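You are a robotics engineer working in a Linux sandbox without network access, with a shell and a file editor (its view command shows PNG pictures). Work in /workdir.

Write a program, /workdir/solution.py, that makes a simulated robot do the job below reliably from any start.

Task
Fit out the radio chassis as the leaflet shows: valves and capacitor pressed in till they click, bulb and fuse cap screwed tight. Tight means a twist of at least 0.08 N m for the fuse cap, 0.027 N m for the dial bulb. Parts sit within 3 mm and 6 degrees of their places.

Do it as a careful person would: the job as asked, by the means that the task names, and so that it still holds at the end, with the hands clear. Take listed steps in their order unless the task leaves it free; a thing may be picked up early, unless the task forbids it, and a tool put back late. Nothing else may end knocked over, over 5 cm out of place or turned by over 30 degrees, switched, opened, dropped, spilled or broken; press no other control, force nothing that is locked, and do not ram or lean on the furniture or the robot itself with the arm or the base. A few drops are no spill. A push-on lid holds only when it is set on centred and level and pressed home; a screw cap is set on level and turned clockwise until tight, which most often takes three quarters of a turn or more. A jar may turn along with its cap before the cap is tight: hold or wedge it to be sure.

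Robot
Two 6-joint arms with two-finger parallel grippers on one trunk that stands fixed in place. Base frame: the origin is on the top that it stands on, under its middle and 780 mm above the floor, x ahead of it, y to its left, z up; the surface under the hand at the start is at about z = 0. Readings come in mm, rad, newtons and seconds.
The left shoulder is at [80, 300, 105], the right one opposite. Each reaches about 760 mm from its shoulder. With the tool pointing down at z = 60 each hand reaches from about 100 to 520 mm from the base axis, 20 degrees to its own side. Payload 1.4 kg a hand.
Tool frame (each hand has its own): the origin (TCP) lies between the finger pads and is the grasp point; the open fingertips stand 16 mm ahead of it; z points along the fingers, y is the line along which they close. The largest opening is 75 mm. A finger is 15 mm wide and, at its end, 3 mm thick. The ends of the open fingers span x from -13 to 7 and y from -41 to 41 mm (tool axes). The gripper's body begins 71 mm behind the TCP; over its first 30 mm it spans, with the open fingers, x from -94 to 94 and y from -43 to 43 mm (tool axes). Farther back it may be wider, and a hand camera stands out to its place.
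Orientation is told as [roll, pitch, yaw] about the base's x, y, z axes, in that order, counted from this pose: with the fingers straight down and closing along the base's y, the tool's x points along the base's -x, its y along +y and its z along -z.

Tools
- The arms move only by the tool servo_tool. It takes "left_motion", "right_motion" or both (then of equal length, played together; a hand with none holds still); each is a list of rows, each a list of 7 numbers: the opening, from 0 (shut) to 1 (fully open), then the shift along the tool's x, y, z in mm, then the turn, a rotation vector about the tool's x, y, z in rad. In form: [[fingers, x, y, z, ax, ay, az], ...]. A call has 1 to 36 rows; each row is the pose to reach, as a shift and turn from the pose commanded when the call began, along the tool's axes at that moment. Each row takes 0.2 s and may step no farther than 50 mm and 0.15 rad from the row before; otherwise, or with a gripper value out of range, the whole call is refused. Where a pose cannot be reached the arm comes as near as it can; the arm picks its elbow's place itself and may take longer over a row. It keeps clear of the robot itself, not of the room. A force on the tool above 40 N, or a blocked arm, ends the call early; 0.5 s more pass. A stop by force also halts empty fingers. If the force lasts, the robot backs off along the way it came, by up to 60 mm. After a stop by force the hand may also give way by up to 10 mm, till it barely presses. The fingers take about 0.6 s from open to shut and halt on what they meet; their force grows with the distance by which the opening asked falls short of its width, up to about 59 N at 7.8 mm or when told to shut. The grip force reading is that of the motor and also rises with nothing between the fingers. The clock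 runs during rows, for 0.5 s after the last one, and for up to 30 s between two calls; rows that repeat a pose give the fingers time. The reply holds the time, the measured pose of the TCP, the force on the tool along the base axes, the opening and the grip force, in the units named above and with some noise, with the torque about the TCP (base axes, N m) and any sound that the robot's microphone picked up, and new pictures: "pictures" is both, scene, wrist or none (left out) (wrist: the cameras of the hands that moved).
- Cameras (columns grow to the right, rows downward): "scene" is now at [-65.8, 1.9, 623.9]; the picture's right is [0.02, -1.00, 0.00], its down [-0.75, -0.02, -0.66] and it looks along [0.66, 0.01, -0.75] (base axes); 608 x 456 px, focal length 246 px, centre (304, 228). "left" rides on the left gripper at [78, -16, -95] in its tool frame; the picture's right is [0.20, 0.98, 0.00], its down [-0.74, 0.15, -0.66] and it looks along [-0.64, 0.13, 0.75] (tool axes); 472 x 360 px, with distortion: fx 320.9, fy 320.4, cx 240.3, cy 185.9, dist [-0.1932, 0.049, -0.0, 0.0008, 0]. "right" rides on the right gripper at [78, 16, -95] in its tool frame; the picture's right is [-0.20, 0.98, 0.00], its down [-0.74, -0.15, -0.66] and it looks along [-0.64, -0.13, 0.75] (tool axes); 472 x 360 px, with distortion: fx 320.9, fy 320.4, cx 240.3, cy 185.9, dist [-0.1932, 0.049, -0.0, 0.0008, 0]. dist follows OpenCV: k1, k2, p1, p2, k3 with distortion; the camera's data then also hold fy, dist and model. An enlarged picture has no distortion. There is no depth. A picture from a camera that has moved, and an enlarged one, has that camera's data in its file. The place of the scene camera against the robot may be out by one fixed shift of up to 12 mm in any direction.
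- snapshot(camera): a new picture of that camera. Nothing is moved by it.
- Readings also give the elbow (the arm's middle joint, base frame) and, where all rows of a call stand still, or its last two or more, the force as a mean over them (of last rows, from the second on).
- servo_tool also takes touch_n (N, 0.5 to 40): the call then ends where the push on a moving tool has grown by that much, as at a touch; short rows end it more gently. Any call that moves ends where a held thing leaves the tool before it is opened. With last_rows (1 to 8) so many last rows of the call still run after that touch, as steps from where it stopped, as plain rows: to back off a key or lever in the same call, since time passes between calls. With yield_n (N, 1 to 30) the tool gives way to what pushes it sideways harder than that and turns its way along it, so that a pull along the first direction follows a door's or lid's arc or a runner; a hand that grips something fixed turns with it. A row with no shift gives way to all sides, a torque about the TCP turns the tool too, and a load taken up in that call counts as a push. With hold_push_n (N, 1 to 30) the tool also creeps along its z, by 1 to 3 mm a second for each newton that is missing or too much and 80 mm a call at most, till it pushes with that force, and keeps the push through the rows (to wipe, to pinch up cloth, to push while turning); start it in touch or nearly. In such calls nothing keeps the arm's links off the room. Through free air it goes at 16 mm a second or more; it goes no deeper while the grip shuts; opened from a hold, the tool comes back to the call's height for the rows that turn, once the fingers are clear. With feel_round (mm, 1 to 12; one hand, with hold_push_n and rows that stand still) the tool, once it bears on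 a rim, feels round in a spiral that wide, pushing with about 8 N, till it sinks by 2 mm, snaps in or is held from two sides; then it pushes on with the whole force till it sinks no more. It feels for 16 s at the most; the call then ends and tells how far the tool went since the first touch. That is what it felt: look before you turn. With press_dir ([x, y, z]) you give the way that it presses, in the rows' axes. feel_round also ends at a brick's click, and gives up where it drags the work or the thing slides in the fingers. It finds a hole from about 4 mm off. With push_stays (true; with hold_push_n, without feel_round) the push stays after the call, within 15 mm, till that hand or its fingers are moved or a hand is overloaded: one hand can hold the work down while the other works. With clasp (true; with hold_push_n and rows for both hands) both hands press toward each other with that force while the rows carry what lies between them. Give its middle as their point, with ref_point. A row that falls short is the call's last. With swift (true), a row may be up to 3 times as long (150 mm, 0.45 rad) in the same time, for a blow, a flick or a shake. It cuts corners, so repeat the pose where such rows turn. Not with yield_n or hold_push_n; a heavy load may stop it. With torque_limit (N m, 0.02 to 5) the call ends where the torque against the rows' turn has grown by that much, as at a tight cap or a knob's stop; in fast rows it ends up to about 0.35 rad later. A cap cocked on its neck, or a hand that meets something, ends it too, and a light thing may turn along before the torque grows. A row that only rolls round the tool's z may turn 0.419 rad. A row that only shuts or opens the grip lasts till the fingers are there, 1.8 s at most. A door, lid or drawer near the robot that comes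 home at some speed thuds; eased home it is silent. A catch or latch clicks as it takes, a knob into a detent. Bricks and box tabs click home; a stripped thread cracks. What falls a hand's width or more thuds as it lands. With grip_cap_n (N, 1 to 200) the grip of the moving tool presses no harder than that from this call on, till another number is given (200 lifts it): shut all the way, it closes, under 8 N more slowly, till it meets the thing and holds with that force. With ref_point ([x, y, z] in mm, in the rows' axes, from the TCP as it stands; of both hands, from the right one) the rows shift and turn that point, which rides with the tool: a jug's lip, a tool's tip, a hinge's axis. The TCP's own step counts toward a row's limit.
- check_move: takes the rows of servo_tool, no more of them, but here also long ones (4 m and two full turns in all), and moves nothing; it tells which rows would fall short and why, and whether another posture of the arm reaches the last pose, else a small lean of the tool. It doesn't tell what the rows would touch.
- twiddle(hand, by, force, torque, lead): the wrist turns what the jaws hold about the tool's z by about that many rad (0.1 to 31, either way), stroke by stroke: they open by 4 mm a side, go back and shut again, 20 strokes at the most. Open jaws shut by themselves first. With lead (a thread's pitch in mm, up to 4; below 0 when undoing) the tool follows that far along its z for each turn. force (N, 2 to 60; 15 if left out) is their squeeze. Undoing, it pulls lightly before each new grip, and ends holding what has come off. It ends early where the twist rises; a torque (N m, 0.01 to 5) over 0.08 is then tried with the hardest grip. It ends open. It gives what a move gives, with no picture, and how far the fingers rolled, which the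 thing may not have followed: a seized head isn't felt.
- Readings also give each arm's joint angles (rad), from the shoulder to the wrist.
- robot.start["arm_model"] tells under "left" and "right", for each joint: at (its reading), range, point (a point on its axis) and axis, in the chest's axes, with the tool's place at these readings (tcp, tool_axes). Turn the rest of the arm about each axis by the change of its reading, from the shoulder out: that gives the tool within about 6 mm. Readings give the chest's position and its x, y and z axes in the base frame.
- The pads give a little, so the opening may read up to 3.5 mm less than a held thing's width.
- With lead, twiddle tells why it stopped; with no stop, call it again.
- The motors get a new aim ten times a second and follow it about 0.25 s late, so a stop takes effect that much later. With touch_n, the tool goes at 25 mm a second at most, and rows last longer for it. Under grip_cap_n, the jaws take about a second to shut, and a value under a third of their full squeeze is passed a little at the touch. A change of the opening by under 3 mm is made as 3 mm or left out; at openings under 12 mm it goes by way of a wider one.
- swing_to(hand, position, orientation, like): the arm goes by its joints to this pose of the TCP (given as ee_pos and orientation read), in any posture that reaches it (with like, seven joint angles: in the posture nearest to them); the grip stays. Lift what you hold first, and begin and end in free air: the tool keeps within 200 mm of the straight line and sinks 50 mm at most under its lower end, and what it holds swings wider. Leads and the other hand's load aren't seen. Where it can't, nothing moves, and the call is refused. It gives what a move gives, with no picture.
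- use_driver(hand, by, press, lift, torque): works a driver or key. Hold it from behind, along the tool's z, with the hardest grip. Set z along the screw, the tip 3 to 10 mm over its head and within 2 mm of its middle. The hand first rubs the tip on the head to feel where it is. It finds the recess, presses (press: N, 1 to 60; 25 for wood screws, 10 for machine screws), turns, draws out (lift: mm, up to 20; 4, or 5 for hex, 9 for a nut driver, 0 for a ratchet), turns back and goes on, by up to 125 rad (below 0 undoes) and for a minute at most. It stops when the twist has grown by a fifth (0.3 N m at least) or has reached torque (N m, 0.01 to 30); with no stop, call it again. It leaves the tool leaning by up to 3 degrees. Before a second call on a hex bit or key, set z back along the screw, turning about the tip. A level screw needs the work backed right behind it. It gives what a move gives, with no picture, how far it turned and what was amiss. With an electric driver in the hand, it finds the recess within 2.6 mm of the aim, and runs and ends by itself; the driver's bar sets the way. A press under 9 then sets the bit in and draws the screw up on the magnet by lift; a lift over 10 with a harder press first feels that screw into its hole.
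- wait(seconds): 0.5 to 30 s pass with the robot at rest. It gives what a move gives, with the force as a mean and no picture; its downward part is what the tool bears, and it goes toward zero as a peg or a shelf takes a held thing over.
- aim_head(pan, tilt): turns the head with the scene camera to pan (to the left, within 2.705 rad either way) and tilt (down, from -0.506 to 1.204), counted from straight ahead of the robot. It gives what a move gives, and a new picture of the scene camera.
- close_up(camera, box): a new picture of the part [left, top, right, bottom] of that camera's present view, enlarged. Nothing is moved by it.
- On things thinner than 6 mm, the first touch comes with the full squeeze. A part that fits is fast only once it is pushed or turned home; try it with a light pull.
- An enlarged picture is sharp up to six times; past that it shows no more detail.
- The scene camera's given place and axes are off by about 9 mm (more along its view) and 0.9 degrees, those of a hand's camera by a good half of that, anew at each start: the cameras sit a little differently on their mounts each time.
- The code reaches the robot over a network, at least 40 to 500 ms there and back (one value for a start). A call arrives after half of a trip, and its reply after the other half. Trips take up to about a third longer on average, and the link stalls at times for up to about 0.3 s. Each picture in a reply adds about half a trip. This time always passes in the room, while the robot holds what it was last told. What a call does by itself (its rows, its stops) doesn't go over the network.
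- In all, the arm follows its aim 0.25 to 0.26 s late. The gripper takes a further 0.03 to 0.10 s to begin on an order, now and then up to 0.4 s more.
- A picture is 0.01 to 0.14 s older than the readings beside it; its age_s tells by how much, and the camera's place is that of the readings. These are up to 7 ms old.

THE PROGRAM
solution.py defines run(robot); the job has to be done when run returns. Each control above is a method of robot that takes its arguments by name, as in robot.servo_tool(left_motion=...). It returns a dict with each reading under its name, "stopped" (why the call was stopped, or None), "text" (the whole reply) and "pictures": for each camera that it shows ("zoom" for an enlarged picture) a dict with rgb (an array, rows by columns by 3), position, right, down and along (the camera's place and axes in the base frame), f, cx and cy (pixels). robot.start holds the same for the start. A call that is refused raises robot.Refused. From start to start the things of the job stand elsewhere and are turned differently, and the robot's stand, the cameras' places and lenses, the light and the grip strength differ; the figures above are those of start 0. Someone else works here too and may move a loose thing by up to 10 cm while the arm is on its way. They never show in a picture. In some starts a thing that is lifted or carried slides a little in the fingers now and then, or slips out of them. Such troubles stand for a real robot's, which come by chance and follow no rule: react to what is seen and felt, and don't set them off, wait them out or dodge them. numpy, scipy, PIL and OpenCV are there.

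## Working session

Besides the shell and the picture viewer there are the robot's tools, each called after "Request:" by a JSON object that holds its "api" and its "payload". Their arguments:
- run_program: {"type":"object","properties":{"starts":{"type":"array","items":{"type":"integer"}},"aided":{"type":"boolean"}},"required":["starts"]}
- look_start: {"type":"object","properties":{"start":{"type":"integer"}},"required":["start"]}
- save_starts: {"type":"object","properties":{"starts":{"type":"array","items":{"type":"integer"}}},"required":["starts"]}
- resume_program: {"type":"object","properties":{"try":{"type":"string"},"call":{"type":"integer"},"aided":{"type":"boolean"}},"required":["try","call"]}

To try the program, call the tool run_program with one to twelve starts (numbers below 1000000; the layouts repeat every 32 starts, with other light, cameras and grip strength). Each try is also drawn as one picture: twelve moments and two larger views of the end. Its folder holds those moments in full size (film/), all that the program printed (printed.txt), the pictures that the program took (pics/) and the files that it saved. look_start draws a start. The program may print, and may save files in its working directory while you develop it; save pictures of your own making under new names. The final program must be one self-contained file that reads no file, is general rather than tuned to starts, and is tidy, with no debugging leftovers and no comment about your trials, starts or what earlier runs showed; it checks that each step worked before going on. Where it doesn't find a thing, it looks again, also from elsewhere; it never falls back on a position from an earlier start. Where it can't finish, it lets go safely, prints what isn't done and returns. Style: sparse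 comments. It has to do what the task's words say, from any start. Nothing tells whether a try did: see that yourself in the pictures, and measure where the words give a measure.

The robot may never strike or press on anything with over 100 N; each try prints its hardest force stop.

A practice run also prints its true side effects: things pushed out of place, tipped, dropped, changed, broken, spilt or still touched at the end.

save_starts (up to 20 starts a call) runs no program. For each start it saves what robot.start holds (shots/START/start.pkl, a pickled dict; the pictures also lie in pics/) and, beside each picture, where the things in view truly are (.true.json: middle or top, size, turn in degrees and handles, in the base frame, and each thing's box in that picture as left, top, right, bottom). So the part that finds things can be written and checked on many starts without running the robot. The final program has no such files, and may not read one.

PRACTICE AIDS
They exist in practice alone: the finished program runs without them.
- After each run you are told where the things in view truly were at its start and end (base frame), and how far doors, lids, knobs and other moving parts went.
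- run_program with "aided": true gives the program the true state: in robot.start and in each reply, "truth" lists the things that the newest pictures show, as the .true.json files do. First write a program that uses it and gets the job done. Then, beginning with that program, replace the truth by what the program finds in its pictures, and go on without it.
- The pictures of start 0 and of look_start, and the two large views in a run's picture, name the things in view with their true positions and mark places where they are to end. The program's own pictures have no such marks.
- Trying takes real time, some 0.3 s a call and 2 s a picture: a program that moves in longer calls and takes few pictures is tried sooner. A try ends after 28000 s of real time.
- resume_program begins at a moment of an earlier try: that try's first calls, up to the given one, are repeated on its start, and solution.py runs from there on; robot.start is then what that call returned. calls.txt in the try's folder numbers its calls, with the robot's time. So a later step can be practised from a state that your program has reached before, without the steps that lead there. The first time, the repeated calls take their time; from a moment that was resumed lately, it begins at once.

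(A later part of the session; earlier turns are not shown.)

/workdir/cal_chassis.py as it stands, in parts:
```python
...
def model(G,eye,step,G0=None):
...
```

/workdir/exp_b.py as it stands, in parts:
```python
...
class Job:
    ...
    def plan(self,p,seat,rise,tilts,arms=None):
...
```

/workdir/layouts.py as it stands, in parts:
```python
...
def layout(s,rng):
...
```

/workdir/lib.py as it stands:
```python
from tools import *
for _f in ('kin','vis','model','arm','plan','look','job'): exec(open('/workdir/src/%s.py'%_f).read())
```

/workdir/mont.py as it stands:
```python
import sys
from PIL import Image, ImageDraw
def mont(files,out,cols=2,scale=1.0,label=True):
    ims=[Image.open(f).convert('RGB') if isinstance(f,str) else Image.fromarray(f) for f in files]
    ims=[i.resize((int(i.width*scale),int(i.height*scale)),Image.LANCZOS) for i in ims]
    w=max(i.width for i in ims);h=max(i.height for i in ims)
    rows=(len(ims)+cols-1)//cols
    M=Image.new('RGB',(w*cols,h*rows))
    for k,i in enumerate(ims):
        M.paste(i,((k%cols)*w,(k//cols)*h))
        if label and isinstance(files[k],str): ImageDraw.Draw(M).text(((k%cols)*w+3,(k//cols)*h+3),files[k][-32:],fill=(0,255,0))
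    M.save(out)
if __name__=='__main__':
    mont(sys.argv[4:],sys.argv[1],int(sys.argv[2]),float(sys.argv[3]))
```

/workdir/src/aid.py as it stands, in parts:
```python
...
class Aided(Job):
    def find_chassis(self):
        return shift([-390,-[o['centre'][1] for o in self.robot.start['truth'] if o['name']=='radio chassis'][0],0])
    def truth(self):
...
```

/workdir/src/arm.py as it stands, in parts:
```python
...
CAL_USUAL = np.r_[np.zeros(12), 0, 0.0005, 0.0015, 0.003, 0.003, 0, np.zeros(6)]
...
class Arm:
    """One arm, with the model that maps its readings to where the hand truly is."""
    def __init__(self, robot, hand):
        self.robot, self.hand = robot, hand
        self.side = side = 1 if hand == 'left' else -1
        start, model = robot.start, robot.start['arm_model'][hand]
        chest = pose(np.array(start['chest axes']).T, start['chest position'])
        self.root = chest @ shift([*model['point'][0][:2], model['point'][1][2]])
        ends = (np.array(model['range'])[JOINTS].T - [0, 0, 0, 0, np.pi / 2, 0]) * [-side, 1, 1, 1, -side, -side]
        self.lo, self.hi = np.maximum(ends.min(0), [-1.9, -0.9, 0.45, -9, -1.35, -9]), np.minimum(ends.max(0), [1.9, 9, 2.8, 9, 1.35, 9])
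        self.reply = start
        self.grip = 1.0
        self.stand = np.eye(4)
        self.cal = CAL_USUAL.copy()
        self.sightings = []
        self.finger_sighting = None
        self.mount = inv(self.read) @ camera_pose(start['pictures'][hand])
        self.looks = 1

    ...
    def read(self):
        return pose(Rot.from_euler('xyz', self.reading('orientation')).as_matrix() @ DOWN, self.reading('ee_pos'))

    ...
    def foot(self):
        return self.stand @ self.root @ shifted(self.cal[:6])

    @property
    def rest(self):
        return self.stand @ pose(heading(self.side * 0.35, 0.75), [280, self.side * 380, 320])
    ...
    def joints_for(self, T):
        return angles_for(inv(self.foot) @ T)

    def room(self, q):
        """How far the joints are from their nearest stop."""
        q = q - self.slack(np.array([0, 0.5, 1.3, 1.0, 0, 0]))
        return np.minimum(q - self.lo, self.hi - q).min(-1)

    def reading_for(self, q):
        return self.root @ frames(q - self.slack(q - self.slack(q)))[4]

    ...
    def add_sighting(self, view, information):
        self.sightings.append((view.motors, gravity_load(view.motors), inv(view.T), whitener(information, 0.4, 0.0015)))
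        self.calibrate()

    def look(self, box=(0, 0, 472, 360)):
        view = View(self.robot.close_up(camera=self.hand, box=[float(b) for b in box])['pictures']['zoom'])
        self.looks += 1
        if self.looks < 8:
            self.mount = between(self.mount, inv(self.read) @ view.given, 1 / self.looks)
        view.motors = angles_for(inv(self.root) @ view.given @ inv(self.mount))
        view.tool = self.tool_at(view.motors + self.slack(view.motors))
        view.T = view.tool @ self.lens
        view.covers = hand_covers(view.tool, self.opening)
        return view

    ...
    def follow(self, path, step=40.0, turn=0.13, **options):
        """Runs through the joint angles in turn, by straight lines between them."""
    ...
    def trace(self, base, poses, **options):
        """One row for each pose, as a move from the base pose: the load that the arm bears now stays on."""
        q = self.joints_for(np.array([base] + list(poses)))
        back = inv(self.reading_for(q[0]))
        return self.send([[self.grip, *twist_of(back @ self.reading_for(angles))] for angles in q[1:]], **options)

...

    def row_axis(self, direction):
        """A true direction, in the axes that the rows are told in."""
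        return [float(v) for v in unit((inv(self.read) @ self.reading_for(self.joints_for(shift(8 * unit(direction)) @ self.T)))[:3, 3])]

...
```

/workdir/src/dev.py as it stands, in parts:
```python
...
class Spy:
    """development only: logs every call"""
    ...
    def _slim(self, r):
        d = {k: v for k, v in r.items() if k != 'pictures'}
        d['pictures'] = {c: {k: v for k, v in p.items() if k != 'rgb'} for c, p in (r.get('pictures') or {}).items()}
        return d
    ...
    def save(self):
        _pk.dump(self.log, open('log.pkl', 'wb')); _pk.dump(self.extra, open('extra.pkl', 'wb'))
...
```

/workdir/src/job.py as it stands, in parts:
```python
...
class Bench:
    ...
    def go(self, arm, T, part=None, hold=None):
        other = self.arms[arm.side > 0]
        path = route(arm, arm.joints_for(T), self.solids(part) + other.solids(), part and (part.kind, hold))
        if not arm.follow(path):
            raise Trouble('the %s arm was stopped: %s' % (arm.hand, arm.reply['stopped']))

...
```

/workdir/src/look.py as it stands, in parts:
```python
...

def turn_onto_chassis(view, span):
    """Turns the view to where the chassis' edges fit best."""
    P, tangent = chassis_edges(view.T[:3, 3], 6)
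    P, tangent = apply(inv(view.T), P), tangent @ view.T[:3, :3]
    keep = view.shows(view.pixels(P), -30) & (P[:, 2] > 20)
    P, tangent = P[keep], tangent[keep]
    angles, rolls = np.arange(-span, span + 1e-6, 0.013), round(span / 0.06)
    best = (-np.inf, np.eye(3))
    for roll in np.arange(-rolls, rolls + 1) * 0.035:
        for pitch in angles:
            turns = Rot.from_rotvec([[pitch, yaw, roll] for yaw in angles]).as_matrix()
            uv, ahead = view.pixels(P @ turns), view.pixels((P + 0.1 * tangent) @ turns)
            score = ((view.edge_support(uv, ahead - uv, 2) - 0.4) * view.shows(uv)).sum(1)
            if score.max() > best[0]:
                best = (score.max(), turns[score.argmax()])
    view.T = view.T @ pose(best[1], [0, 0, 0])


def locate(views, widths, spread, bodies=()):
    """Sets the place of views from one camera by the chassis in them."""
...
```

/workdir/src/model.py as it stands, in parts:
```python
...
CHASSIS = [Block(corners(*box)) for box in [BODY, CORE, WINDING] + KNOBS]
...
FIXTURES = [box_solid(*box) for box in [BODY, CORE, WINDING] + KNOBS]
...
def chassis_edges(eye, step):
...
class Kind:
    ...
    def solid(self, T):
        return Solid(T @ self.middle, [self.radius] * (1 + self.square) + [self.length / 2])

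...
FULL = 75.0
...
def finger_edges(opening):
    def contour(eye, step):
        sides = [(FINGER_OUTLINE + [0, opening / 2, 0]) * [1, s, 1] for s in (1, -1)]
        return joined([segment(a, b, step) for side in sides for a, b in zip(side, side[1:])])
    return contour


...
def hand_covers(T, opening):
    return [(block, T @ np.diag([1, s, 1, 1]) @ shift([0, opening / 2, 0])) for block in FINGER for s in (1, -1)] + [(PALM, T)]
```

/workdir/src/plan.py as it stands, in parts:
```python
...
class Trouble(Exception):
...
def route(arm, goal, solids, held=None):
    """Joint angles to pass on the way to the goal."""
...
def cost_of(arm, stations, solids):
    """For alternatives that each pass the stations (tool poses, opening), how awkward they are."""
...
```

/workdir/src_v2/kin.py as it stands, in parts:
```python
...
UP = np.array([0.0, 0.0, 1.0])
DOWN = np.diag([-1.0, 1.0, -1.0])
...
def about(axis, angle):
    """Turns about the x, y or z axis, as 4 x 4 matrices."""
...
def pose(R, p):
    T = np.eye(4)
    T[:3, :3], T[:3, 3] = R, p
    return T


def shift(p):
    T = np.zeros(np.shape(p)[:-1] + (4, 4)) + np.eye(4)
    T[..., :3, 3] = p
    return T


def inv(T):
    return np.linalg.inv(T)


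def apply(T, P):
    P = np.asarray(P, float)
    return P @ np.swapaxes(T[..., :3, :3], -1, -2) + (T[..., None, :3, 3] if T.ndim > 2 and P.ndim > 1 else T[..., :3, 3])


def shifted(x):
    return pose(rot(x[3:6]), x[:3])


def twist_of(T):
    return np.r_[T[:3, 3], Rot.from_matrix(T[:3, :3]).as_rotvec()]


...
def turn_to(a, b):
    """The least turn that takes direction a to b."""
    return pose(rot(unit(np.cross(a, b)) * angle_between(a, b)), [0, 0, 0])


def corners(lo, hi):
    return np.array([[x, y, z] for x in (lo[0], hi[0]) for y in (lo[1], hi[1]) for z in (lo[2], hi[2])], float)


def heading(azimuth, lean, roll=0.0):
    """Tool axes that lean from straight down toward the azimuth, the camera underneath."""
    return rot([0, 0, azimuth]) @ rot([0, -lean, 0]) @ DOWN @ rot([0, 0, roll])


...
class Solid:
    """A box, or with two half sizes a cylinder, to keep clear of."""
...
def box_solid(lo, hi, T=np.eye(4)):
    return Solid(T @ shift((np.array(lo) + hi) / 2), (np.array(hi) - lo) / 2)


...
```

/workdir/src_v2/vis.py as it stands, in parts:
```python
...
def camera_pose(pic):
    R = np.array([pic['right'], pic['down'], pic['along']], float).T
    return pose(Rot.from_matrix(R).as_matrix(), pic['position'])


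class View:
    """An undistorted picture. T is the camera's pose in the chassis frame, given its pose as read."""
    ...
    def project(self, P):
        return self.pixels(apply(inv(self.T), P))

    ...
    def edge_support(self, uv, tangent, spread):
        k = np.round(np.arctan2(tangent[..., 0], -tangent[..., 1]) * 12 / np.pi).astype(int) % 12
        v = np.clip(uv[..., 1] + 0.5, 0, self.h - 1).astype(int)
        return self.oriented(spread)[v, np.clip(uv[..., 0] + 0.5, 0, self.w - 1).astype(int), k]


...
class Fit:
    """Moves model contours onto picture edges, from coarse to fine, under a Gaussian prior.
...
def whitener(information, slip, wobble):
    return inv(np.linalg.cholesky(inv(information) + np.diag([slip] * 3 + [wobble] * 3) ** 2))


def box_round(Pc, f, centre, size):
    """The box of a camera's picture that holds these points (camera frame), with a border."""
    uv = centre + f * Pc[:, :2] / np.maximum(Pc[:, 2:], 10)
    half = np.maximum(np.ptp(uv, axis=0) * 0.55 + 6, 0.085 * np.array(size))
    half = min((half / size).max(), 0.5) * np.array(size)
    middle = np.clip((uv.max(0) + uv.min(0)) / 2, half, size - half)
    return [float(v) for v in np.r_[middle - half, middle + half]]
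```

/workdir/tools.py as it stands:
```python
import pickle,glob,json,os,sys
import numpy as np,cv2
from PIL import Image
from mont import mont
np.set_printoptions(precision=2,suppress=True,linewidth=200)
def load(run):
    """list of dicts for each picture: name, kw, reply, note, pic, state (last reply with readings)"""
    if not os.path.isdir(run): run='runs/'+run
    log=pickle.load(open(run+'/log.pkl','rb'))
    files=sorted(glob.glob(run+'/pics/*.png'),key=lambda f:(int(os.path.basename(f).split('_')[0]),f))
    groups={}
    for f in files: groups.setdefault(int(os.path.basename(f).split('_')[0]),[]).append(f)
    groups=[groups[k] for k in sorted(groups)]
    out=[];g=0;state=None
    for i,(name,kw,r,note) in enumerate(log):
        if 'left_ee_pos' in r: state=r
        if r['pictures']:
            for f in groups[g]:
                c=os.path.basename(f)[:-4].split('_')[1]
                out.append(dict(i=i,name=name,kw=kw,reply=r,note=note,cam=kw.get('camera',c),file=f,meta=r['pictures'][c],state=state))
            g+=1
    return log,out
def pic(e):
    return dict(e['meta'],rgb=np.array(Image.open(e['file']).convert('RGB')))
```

```bash
cd /workdir && python3 mont.py tmp/a.png 3 0.8 runs/009_start{3,4,7,8,13}/pics/005_zoom.png runs/006_start9/pics/007_zoom.png
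```

```text
(no output)
```

View /workdir/tmp/a.png

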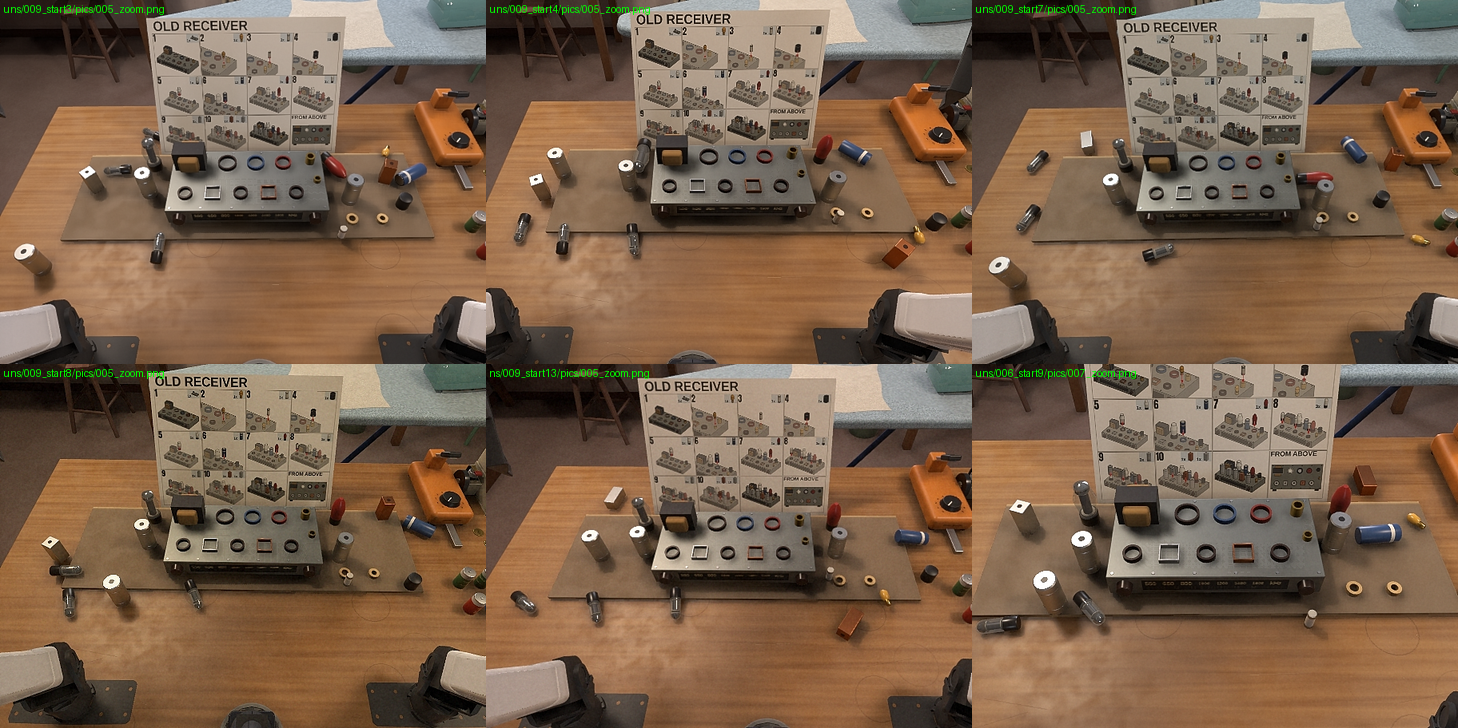

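```bash
cd /workdir && python3 mont.py tmp/a.png 4 0.8 runs/009_start3/pics/{009,012,014,017,019,022,032,034,037,039,042,044}_zoom.png
```

```text
Traceback (most recent call last):
  File "/workdir/mont.py", line 14, in <module>
    mont(sys.argv[4:],sys.argv[1],int(sys.argv[2]),float(sys.argv[3]))
    ~~~~^^^^^^^^^^^^^^^^^^^^^^^^^^^^^^^^^^^^^^^^^^^^^^^^^^^^^^^^^^^^^^
  File "/workdir/mont.py", line 4, in mont
    ims=[Image.open(f).convert('RGB') if isinstance(f,str) else Image.fromarray(f) for f in files]
         ~~~~~~~~~~^^^
FileNotFoundError: [Errno 2] No such file or directory: 'runs/009_start3/pics/032_zoom.png'
```

View /workdir/tmp/a.png

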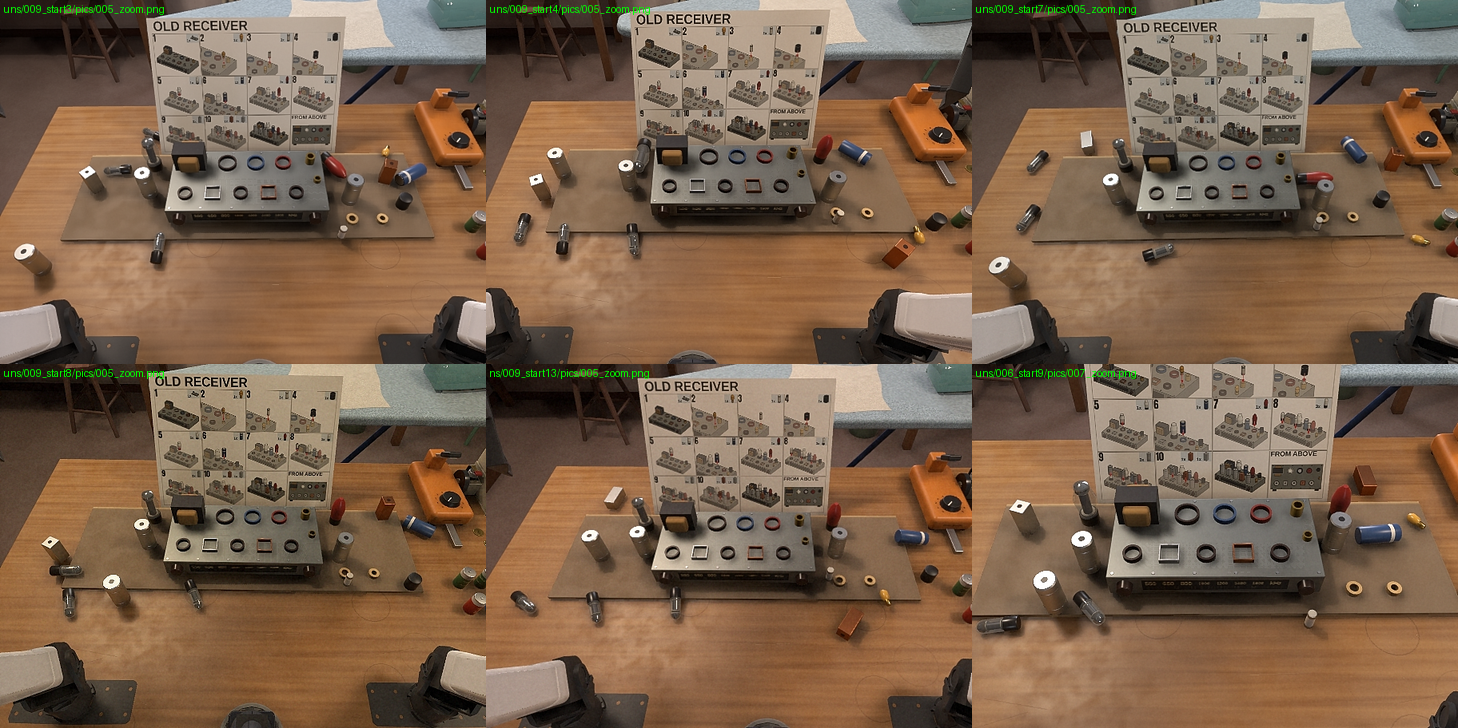

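```bash
cd /workdir && python3 mont.py tmp/b.png 4 0.8 $(ls runs/009_start3/pics/*_zoom.png | sed -n 4,19p)
```

```text
(no output)
```

View /workdir/tmp/b.png

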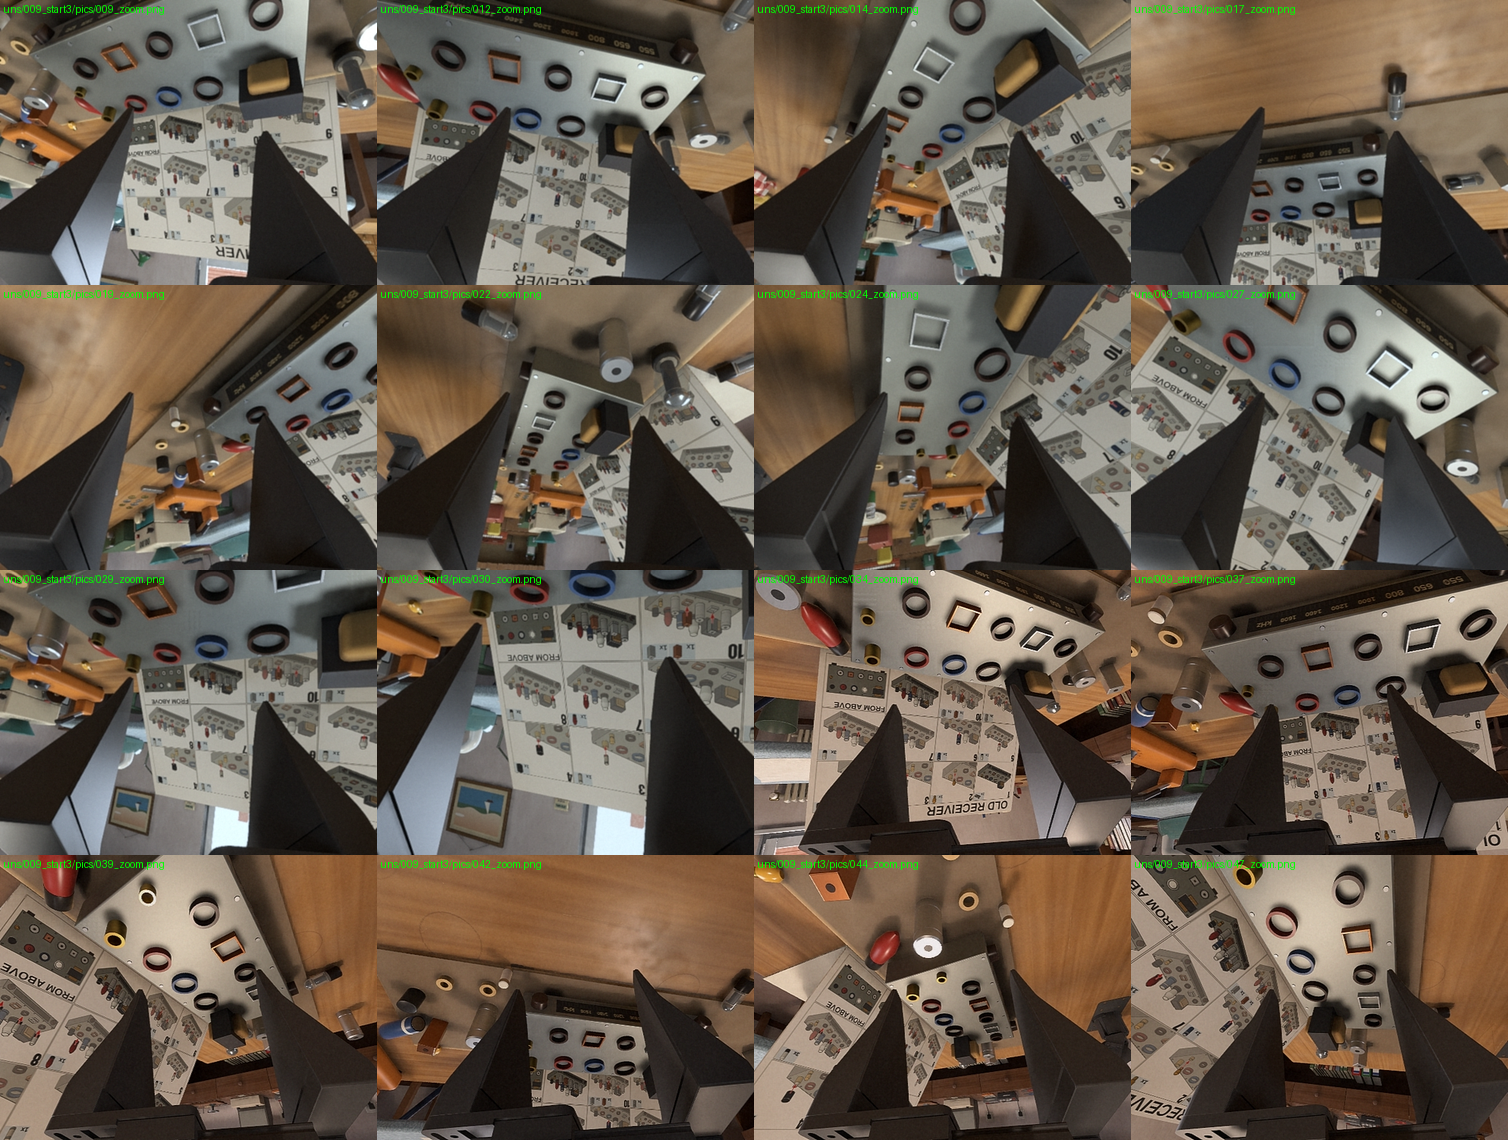

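```bash
cd /workdir && cat > t_chassis.py <<'E'
from lib import *
def seek_chassis(view):
    """The chassis' pose on the table, in the frame that the view's place is given in."""
    best=(-np.inf,None)
    spots=np.array([[x,y,0] for x in np.arange(330,451,5.) for y in np.arange(-160,161,5.)])
    P,tangent=chassis_edges(view.T[:3,3]-[390,0,0],12)
    for yaw in np.arange(-0.3,0.31,0.03):
        points=apply(about(2,yaw),P)+spots[:,None]
        uv=view.project(points)
        score=view.edge_support(uv,view.project(points+0.1*apply(about(2,yaw),tangent))-uv,2).mean(1)
        if score.max()>best[0]:best=(score.max(),shift(spots[score.argmax()])@about(2,yaw),np.sort(score[np.linalg.norm(spots-spots[score.argmax()],axis=1)>20])[-1])
    return best
import time
for r in sorted(glob.glob('runs/009*')+glob.glob('runs/008*')):
    log,pics=load(r);e=[e for e in pics if e['name']=='close_up'][0];v=View(pic(e));t=time.time()
    cy=[o['centre'][1] for o in log[0][2]['truth'] if o['name']=='radio chassis'][0]
    s,T,s2=seek_chassis(v);v.T=inv(T)@v.given;f=locate([v],[5,4,3,2,1],(15,.05));C=v.given@inv(v.T)
    eye=v.T[:3,3]
    print(r,round(v.f),'%.2f %.2f'%(s,s2),T[:2,3]-[390,cy],'%.2f'%twist_of(T)[5],'fit %.2f'%f.score,twist_of(C)[:3]-[390,cy,0],twist_of(C)[3:]*100,'by eye',v.given[:3,3]-eye-[390,cy,0],'%.1fs'%(time.time()-t))
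E
./py t_chassis.py
```

```text
runs/008_start13 428 0.86 0.59 [5. 0.] -0.00 fit 0.73 [ 1.35 -1.5   2.92] [ 0.02 -0.88 -0.61] by eye [-4.53  1.15 -1.14] 3.1s
runs/008_start3 432 0.86 0.57 [-5. -5.] -0.00 fit 0.72 [-2.89 -5.6  -4.05] [-0.74 -1.02  0.24] by eye [-9.22 -2.06 -8.54] 3.0s
runs/009_start13 428 0.86 0.58 [5. 0.] -0.00 fit 0.74 [ 1.14 -1.57  3.03] [ 0.07 -0.88 -0.59] by eye [-4.72  0.68 -1.05] 2.6s
runs/009_start3 432 0.86 0.57 [-5. -5.] -0.00 fit 0.72 [-3.15 -5.62 -3.87] [-0.74 -1.    0.27] by eye [-9.35 -2.18 -8.27] 2.6s
runs/009_start4 431 0.84 0.57 [ 10. -20.] -0.00 fit 0.73 [  5.25 -17.03   6.82] [-0.9  -0.52 -0.9 ] by eye [ 2.86 -7.35  3.57] 2.4s
runs/009_start7 430 0.84 0.58 [-5. -5.] 0.03 fit 0.73 [-1.92 -3.17 -5.17] [-0.38 -0.28  1.55] by eye [-3.43 -7.88 -6.38] 2.5s
runs/009_start8 428 0.86 0.58 [20.  0.] -0.00 fit 0.75 [26.03  2.6  -2.52] [ 1.55 -2.16 -0.41] by eye [ 12.42  -5.17 -13.13] 2.8s
```

```bash
cd /workdir && rm -rf src_v3 && cp -r src src_v3 && python3 - <<'E'
import re
p='src/arm.py';s=open(p).read()
s=s.replace("""        self.stand = np.eye(4)
        self.cal = CAL_USUAL.copy()
""","""        self.load = self.hold = None
        self.stand = self.nudge = np.eye(4)
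        self.cal = CAL_USUAL.copy()
""")
s=s.replace("""        return self.stand @ self.root @ shifted(self.cal[:6])

    @property
    def rest""","""        return self.nudge @ self.stand @ self.root @ shifted(self.cal[:6])

    @property
    def held(self):
        return self.T @ self.hold

    @property
    def rest""")
s=s.replace("""inv(view.T), whitener(information, 0.4, 0.0015)))
        self.calibrate()
""","""inv(view.T), whitener(information, 0.4, 0.0015)))
        self.calibrate()
        self.nudge = np.eye(4)
""")
s=s.replace("""    def row_axis(self, direction):""","""    def stir(self, centre, radii, force):
        \"\"\"Presses down and goes round a centre, which is given from where the tool stands.\"\"\"
        T, angles = self.T, np.arange(len(radii)) * np.pi / 4
        ring = np.c_[radii * np.cos(angles), radii * np.sin(angles), 0 * angles] + np.multiply(centre, [1, 1, 0])
        self.trace(T, shift(ring) @ T, hold_push_n=force, press_dir=self.row_axis(-UP))

    def row_axis(self, direction):""")
open(p,'w').write(s)
E
cat > src/bench.py <<'E'


# ---------------------------------------------------------------- the robot at its table

# x, y, z, azimuth, lean and roll of the left tool for looks at the chassis
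SIGHTING_POSES = [(-70, 90, 210, -0.6, 0.4, 0), (-100, 30, 180, 0, 0.3, 0), (-40, 120, 180, -1.2, 0.3, 0),
                  (-220, 110, 170, -0.4, 0.05, 0), (-210, -60, 170, -0.3, 0.3, 0.8), (-60, 260, 190, -1.4, 0.3, 0),
                  (-40, 90, 185, -0.6, 0.3, 0.9), (-60, 40, 180, -0.6, 0.35, -0.9), (-60, 30, 170, -0.6, 0.65, 0)]
# spots of the table's left half, each with the side from which the hand's camera looks at it
SURVEY = [(-160, 70, 0, 120), (-160, 250, -60, -100), (-150, 430, 0, -100), (-20, 440, -40, 120), (-10, 260, -40, 140),
          (110, 260, -60, 120), (120, 420, -150, -130), (110, 460, -100, 90)]


class Bench:
    """The arms and cameras, and what is known of the things on the table."""

    def __init__(self, robot):
        self.robot = robot
        self.arms = [Arm(robot, 'left'), Arm(robot, 'right')]
        self.parts, self.clutter = [], []
        self.stand = self.eye = self.head = None

    def solids(self, *skip):
        neck = Solid(self.stand @ shift([0, 0, 300]), [55, 300])
        return FIXTURES + self.clutter + [neck] + [p.kind.solid(p.T) for p in self.parts if p not in skip]

    def bodies(self, *skip):
        return [(p.kind.block, p.T) for p in self.parts if p not in skip]

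    def cover(self, *skip):
        return [(block, np.eye(4)) for block in CHASSIS] + self.bodies(*skip)

    def scene(self, points):
        pic = self.head
        box = box_round(apply(inv(self.eye), points), pic['f'], (pic['cx'], pic['cy']), pic['rgb'].shape[1::-1])
        view = View(self.robot.close_up(camera='scene', box=box)['pictures']['zoom'])
        view.T = self.eye
        view.covers = [cover for arm in self.arms for cover in hand_covers(arm.T, arm.opening)]
        return view

    def go(self, arm, T):
        other = self.arms[arm.side > 0]
        arm.nudge = np.eye(4)
        path = route(arm, arm.joints_for(T), self.solids(arm.load) + other.solids(), arm.load and (arm.load.kind, arm.hold))
        if not arm.follow(path):
            raise Trouble('the %s arm was stopped: %s' % (arm.hand, arm.reply['stopped']))

    def park(self, *arms):
        for arm in arms or self.arms:
            if np.linalg.norm(arm.T[:3, 3] - arm.rest[:3, 3]) > 40:
                self.go(arm, arm.rest)

    def set_up(self):
        for arm in self.arms:
            arm.follow(arm.joints_for(np.array([pose(heading(0, 0.4), [380, arm.side * 300, 220]), arm.rest])))
        self.find_chassis()
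        for arm in self.arms:
            arm.stand = self.stand
        for arm in self.arms:
            self.calibrate(arm)
            self.park(arm)

    def find_chassis(self):
        for pan, tilt in [(0.0, 0.9), (0.0, 0.8), (0.2, 0.9), (-0.2, 0.9)]:
            self.head = self.robot.aim_head(pan=pan, tilt=tilt)['pictures']['scene']
            given = self.eye = camera_pose(self.head)
            view = self.scene(corners([260, -340, 0], [520, 340, 100]))
            seek_chassis(view)
            if locate([view], [5, 4, 3, 2, 1], (15, 0.05)).score > 0.5:
                self.eye = view.T
                self.sight_head((15, 0.05))
                self.stand = shift(self.eye[:3, 3]) @ about(2, twist_of(self.eye @ inv(given))[5]) @ shift(-given[:3, 3])
                self.stand[2, 3] = 0
                return
        raise Trouble('the chassis was not found')

    def sight_head(self, spread):
        views = [self.scene(corners([-80, y - 85, 54], [80, y + 85, 64])) for y in (-85, 85)]
        locate(views, [2, 1, 0.5, 0.5], spread, self.bodies())
        self.eye = views[0].T

    def calibrate(self, arm):
        views, s = [], arm.side
        for x, y, z, azimuth, lean, roll in SIGHTING_POSES:
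            q = arm.joints_for(pose(heading(s * azimuth, lean, s * roll), [x, s * y + 0.3 * self.stand[1, 3], z]))
            if arm.room(q) < 0.03:
                continue
            arm.follow([q])
            view = arm.look()
            if len(views) < 5:
                turn_onto_chassis(view, 0.05 if views else 0.2)
                view.covers = hand_covers(view.T @ inv(arm.lens), arm.opening)
            fit = locate([view], [5, 4, 3, 2, 1.5, 1, 0.6], (15, 0.05))
            self.note('sight', arm.hand, round(fit.score, 2), fit.count, twist_of(inv(view.tool @ arm.lens) @ view.T)[:3])
            if fit.score > 0.5:
                arm.add_sighting(view, fit.information)
                views.append(view)
        if len(views) < 3:
            raise Trouble('the %s hand could not see the chassis' % arm.hand)
        lens, views = arm.lens, views[-3:] + [arm.look((60, 90, 420, 340))]
        fit = Fit([(view, finger_edges(arm.opening)) for view in views], lambda x: [inv(lens @ shifted(x))] * len(views),
                  lambda x: x / np.repeat([3, 0.008], 3), np.zeros(6), [2, 1.5, 1, 0.6, 0.4])
        arm.finger_sighting = (inv(lens @ shifted(fit.x)), whitener(fit.information, 0.15, 0.001))
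        arm.calibrate()

    def vantage(self, arm, spot, offset):
        """The tool's pose that has the spot in plain view, from as near as may be to that offset."""
        steps = np.array([[x, y, z] for x in (-120, -60, 0, 60) for y in (-60, 0, 60) for z in (-50, 0, 50)])
        sight = turn_to([0, -0.27, 1], UP) @ inv(arm.lens)
        tools = np.vstack([shift(spot + way) @ turn_to(UP, -way) @ about(2, np.arange(24) * np.pi / 12) @ sight for way in offset + steps])
        cost = cost_of(arm, [(tools, FULL)], self.solids() + [box_solid([-900, -900, 0], [900, 900, 135])])
        cost += np.repeat(np.linalg.norm(steps, axis=1) / 30, 24) + 0.4 * np.abs(arm.joints_for(tools) - arm.q).sum(1)
        return tools[cost.argmin()] if np.isfinite(cost.min()) else None

    def peer(self, arm, spot, offset):
        tool = self.vantage(arm, np.array(spot, float), np.array(offset, float))
        if tool is None:
            return []
        arm.grip = 1.0
        self.go(arm, tool)
        return [arm.look()]

    def overview(self):
        self.park()
        return [self.scene(corners([-250, 0, 0], [200, side * 480, 60])) for side in (1, -1)]

    def hand_views(self):
        views = []
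        for arm in self.arms:
            for x, y, dx, dy in SURVEY:
                views += self.peer(arm, [x, arm.side * y, 20], [dx, arm.side * dy, 300])
            self.park(arm)
        return views
E
python3 - <<'E'
p='/workdir/src/look.py';s=open(p).read()
s=s.replace('''def turn_onto_chassis(view, span):''','''def seek_chassis(view):
    """Tries places of the chassis all over the table, and sets the view's place by the best."""
    spots = np.array([[x, y, 0] for x in np.arange(320.0, 461, 5) for y in np.arange(-170.0, 171, 5)])
    P, tangent = chassis_edges(view.T[:3, 3] - spots.mean(0), 12)
    best = (-np.inf, np.eye(4))
    for turn in about(2, np.arange(-0.3, 0.31, 0.03)):
        uv, ahead = (view.project(apply(turn, points) + spots[:, None]) for points in (P, P + 0.1 * tangent))
        score = view.edge_support(uv, ahead - uv, 2).mean(1)
        if score.max() > best[0]:
            best = (score.max(), shift(spots[score.argmax()]) @ turn)
    view.T, view.covers = inv(best[1]) @ view.T, []


def turn_onto_chassis(view, span):''')
open(p,'w').write(s)
E
cat > build.sh <<'E'
#!/bin/sh
cd /workdir; cat src/kin.py src/vis.py src/model.py src/arm.py src/plan.py src/look.py src/find.py src/bench.py src/job.py src/dev.py "$@" > solution.py; python3 -m py_compile solution.py
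E
touch src/find.py; echo > src/job.py
cat > lib.py <<'E'
from tools import *
for _f in ('kin','vis','model','arm','plan','look','find','bench','job'): exec(compile(open('/workdir/src/%s.py'%_f).read(),'/workdir/src/%s.py'%_f,'exec'))
E
cat > t_survey.py <<'E'
from layouts import *
import time
def setq(A,q):
    T=A.reading_for(q);A.reply=dict(A.reply);A.reply[A.hand+'_ee_pos']=T[:3,3];A.reply[A.hand+'_orientation']=Rot.from_matrix(T[:3,:3]@DOWN).as_euler('xyz')
for s in map(int,sys.argv[1:]):
    arms,ps,W=layout(s,np.random.default_rng(s));B=Bench.__new__(Bench);B.arms=arms;B.parts=[];B.clutter=[];B.stand=W;print(s,W[1,3])
    for A in arms:
        setq(A,A.joints_for(A.rest))
        for x,y,dx,dy in SURVEY:
            t=time.time();spot=np.array([x,A.side*y,20.]);T=B.vantage(A,spot,np.array([dx,A.side*dy,300.]))
            if T is None:print('none');continue
            q=A.joints_for(T);print(A.hand,spot,(T@A.lens)[:3,3]-spot,q,'%.1f'%(time.time()-t));setq(A,q)
E
./py t_survey.py 0 1 3
```

```text
0 -20.0
left [-160.   70.   20.] [ -0. 120. 300.] [-1.31 -0.67  2.08  1.36 -0.36  1.76] 0.0
left [-160.  250.   20.] [ -60. -100.  250.] [-0.02 -0.63  2.08  1.49  0.08 -1.32] 0.0
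left [-150.  430.   20.] [  -0. -100.  300.] [ 1.11 -0.72  2.08  1.41  0.3  -1.55] 0.0
left [-20. 440.  20.] [-40. 120. 300.] [ 1.13  0.12  1.6   1.44  0.65 -2.01] 0.0
left [-10. 260.  20.] [-40. 140. 300.] [ 0.87 -0.04  1.9   1.44  0.82 -1.59] 0.0
left [110. 260.  20.] [-60. 120. 300.] [ 0.6   0.19  1.68  1.13  0.84 -1.81] 0.0
left [120. 420.  20.] [-150. -130.  300.] [ 0.51 -0.08  1.67  1.06  0.33 -1.2 ] 0.0
left [110. 460.  20.] [-100.   90.  300.] [ 0.99  0.48  1.29  1.33  0.86 -1.58] 0.0
right [-160.  -70.   20.] [   0. -120.  300.] [-0.03 -0.35  2.17  1.36 -0.83  1.32] 0.0
right [-160. -250.   20.] [-60. 100. 250.] [ 0.36 -0.61  2.08  1.45 -0.01  1.64] 0.0
right [-150. -430.   20.] [  0. 100. 300.] [-0.92 -0.67  2.01  1.49 -0.26  1.47] 0.0
right [ -20. -440.   20.] [-40. -60. 300.] [-1.01 -0.13  1.89  1.26 -0.62  1.88] 0.0
right [ -10. -260.   20.] [ -40. -140.  300.] [-0.75 -0.19  2.03  1.33 -0.83  1.77] 0.0
right [ 110. -260.   20.] [ -60. -120.  300.] [-0.51  0.27  1.6   1.2  -0.87  1.58] 0.0
right [ 120. -420.   20.] [-150.  130.  300.] [-0.34  0.01  1.5   1.2  -0.23  1.09] 0.0
right [ 110. -460.   20.] [-100.  -90.  300.] [-0.92  0.33  1.52  1.19 -0.86  1.68] 0.0
1 80.0
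left [-160.   70.   20.] [  0. 120. 300.] [-0.3  -0.04  1.89  1.31  0.8  -1.09] 0.0
left [-160.  250.   20.] [ -60. -100.  250.] [-0.64 -0.33  1.91  1.46 -0.01 -1.69] 0.0
left [-150.  430.   20.] [   0. -100.  250.] [ 0.46 -0.4   1.98  1.49  0.1  -1.15] 0.0
left [-20. 440.  20.] [-40. 120. 300.] [ 1.01 -0.09  1.87  1.41  0.72 -1.86] 0.0
left [-10. 260.  20.] [-40. 140. 300.] [ 0.56 -0.21  2.08  1.26  0.87 -1.69] 0.0
left [110. 260.  20.] [-60. 120. 300.] [ 0.36  0.31  1.54  1.21  0.87 -1.44] 0.0
left [120. 420.  20.] [-150. -130.  300.] [ 0.14 -0.06  1.57  1.17  0.15 -1.27] 0.0
left [110. 460.  20.] [-100.   90.  300.] [ 0.83  0.3   1.55  1.24  0.87 -1.46] 0.0
right [-160.  -70.   20.] [   0. -120.  250.] [ 0.96 -0.45  2.02  1.41  0.15 -1.3 ] 0.0
right [-160. -250.   20.] [-60. 100. 250.] [-0.63 -0.71  2.14  1.5  -0.24  0.92] 0.0
right [-150. -430.   20.] [  0. 100. 300.] [-1.28 -0.5   1.99  1.33 -0.36  1.39] 0.0
right [ -20. -440.   20.] [-40. -60. 300.] [-1.17  0.24  1.5   1.4  -0.63  1.68] 0.0
right [ -10. -260.   20.] [ -40. -140.  300.] [-0.98 -0.01  1.81  1.46 -0.76  1.77] 0.0
right [ 110. -260.   20.] [ -60. -120.  300.] [-0.73  0.37  1.44  1.34 -0.85  1.61] 0.0
right [ 120. -420.   20.] [-150.  130.  300.] [-0.67  0.05  1.53  1.12 -0.41  1.04] 0.0
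right [ 110. -460.   20.] [-100.  -90.  300.] [-1.05  0.52  1.22  1.28 -0.83  1.85] 0.0
3 -20.0
left [-160.   70.   20.] [  0. 120. 300.] [-1.3  -0.66  2.08  1.36 -0.35  1.76] 0.0
left [-160.  250.   20.] [ -60. -100.  250.] [-0.03 -0.63  2.08  1.49  0.08 -1.32] 0.0
left [-150.  430.   20.] [   0. -100.  300.] [ 1.1  -0.72  2.08  1.41  0.3  -1.56] 0.0
left [-20. 440.  20.] [-40. 120. 300.] [ 1.13  0.12  1.6   1.44  0.65 -2.01] 0.0
left [-10. 260.  20.] [-40. 140. 300.] [ 0.87 -0.05  1.9   1.44  0.82 -1.59] 0.0
left [110. 260.  20.] [-60. 120. 300.] [ 0.59  0.19  1.68  1.12  0.84 -1.81] 0.0
left [120. 420.  20.] [-150. -130.  300.] [ 0.5  -0.09  1.67  1.05  0.33 -1.2 ] 0.0
left [110. 460.  20.] [-100.   90.  300.] [ 0.98  0.48  1.3   1.33  0.86 -1.59] 0.0
right [-160.  -70.   20.] [   0. -120.  300.] [-0.03 -0.35  2.17  1.36 -0.83  1.32] 0.0
right [-160. -250.   20.] [-60. 100. 250.] [ 0.36 -0.61  2.08  1.46 -0.01  1.64] 0.0
right [-150. -430.   20.] [  0. 100. 300.] [-0.83 -0.85  2.11  1.45 -0.19  1.82] 0.0
right [ -20. -440.   20.] [-40. -60. 300.] [-1.01 -0.14  1.89  1.26 -0.62  1.88] 0.0
right [ -10. -260.   20.] [ -40. -140.  300.] [-0.75 -0.2   2.03  1.34 -0.83  1.76] 0.0
right [ 110. -260.   20.] [ -60. -120.  300.] [-0.51  0.26  1.6   1.2  -0.87  1.58] 0.0
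right [ 120. -420.   20.] [-150.  130.  300.] [-0.34  0.01  1.5   1.21 -0.23  1.08] 0.0
right [ 110. -460.   20.] [-100.  -90.  300.] [-0.92  0.32  1.52  1.19 -0.86  1.68] 0.0
```

```bash
cd /workdir && cat > exp7.py <<'E'

def run(robot):
    robot=Spy(robot);J=Bench(robot)
    try:
        J.set_up();J.note('stand',J.stand[:3,3],twist_of(J.stand)[5],keep=dict(stand=J.stand,eye=J.eye))
        import types
        def spy(f,tag):
            def g(*a,**k):
                v=f(*a,**k);J.note(tag,keep=dict(T=v.T,tool=getattr(v,'tool',None),covers=[T for _,T in v.covers],arms=[(A.cal,A.mount,A.q) for A in J.arms]));return v
            return g
        J.scene=spy(J.scene,'scene')
        for A in J.arms:A.look=spy(A.look,A.hand)
        J.overview()
        for x in(-140,90):
            for y in(-380,-230,230,380):J.scene(corners([x-70,y-90,0],[x+70,y+90,60]))
        J.scene(corners([-220,-130,0],[-90,130,60]))
        J.hand_views()
        J.robot.extra.append((0,'sightings',[A.sightings for A in J.arms]))
    except Exception: open('notes.txt','a').write(_tb.format_exc())
    finally: robot.save()
E
./build.sh exp7.py
```

```text
(no output)
```

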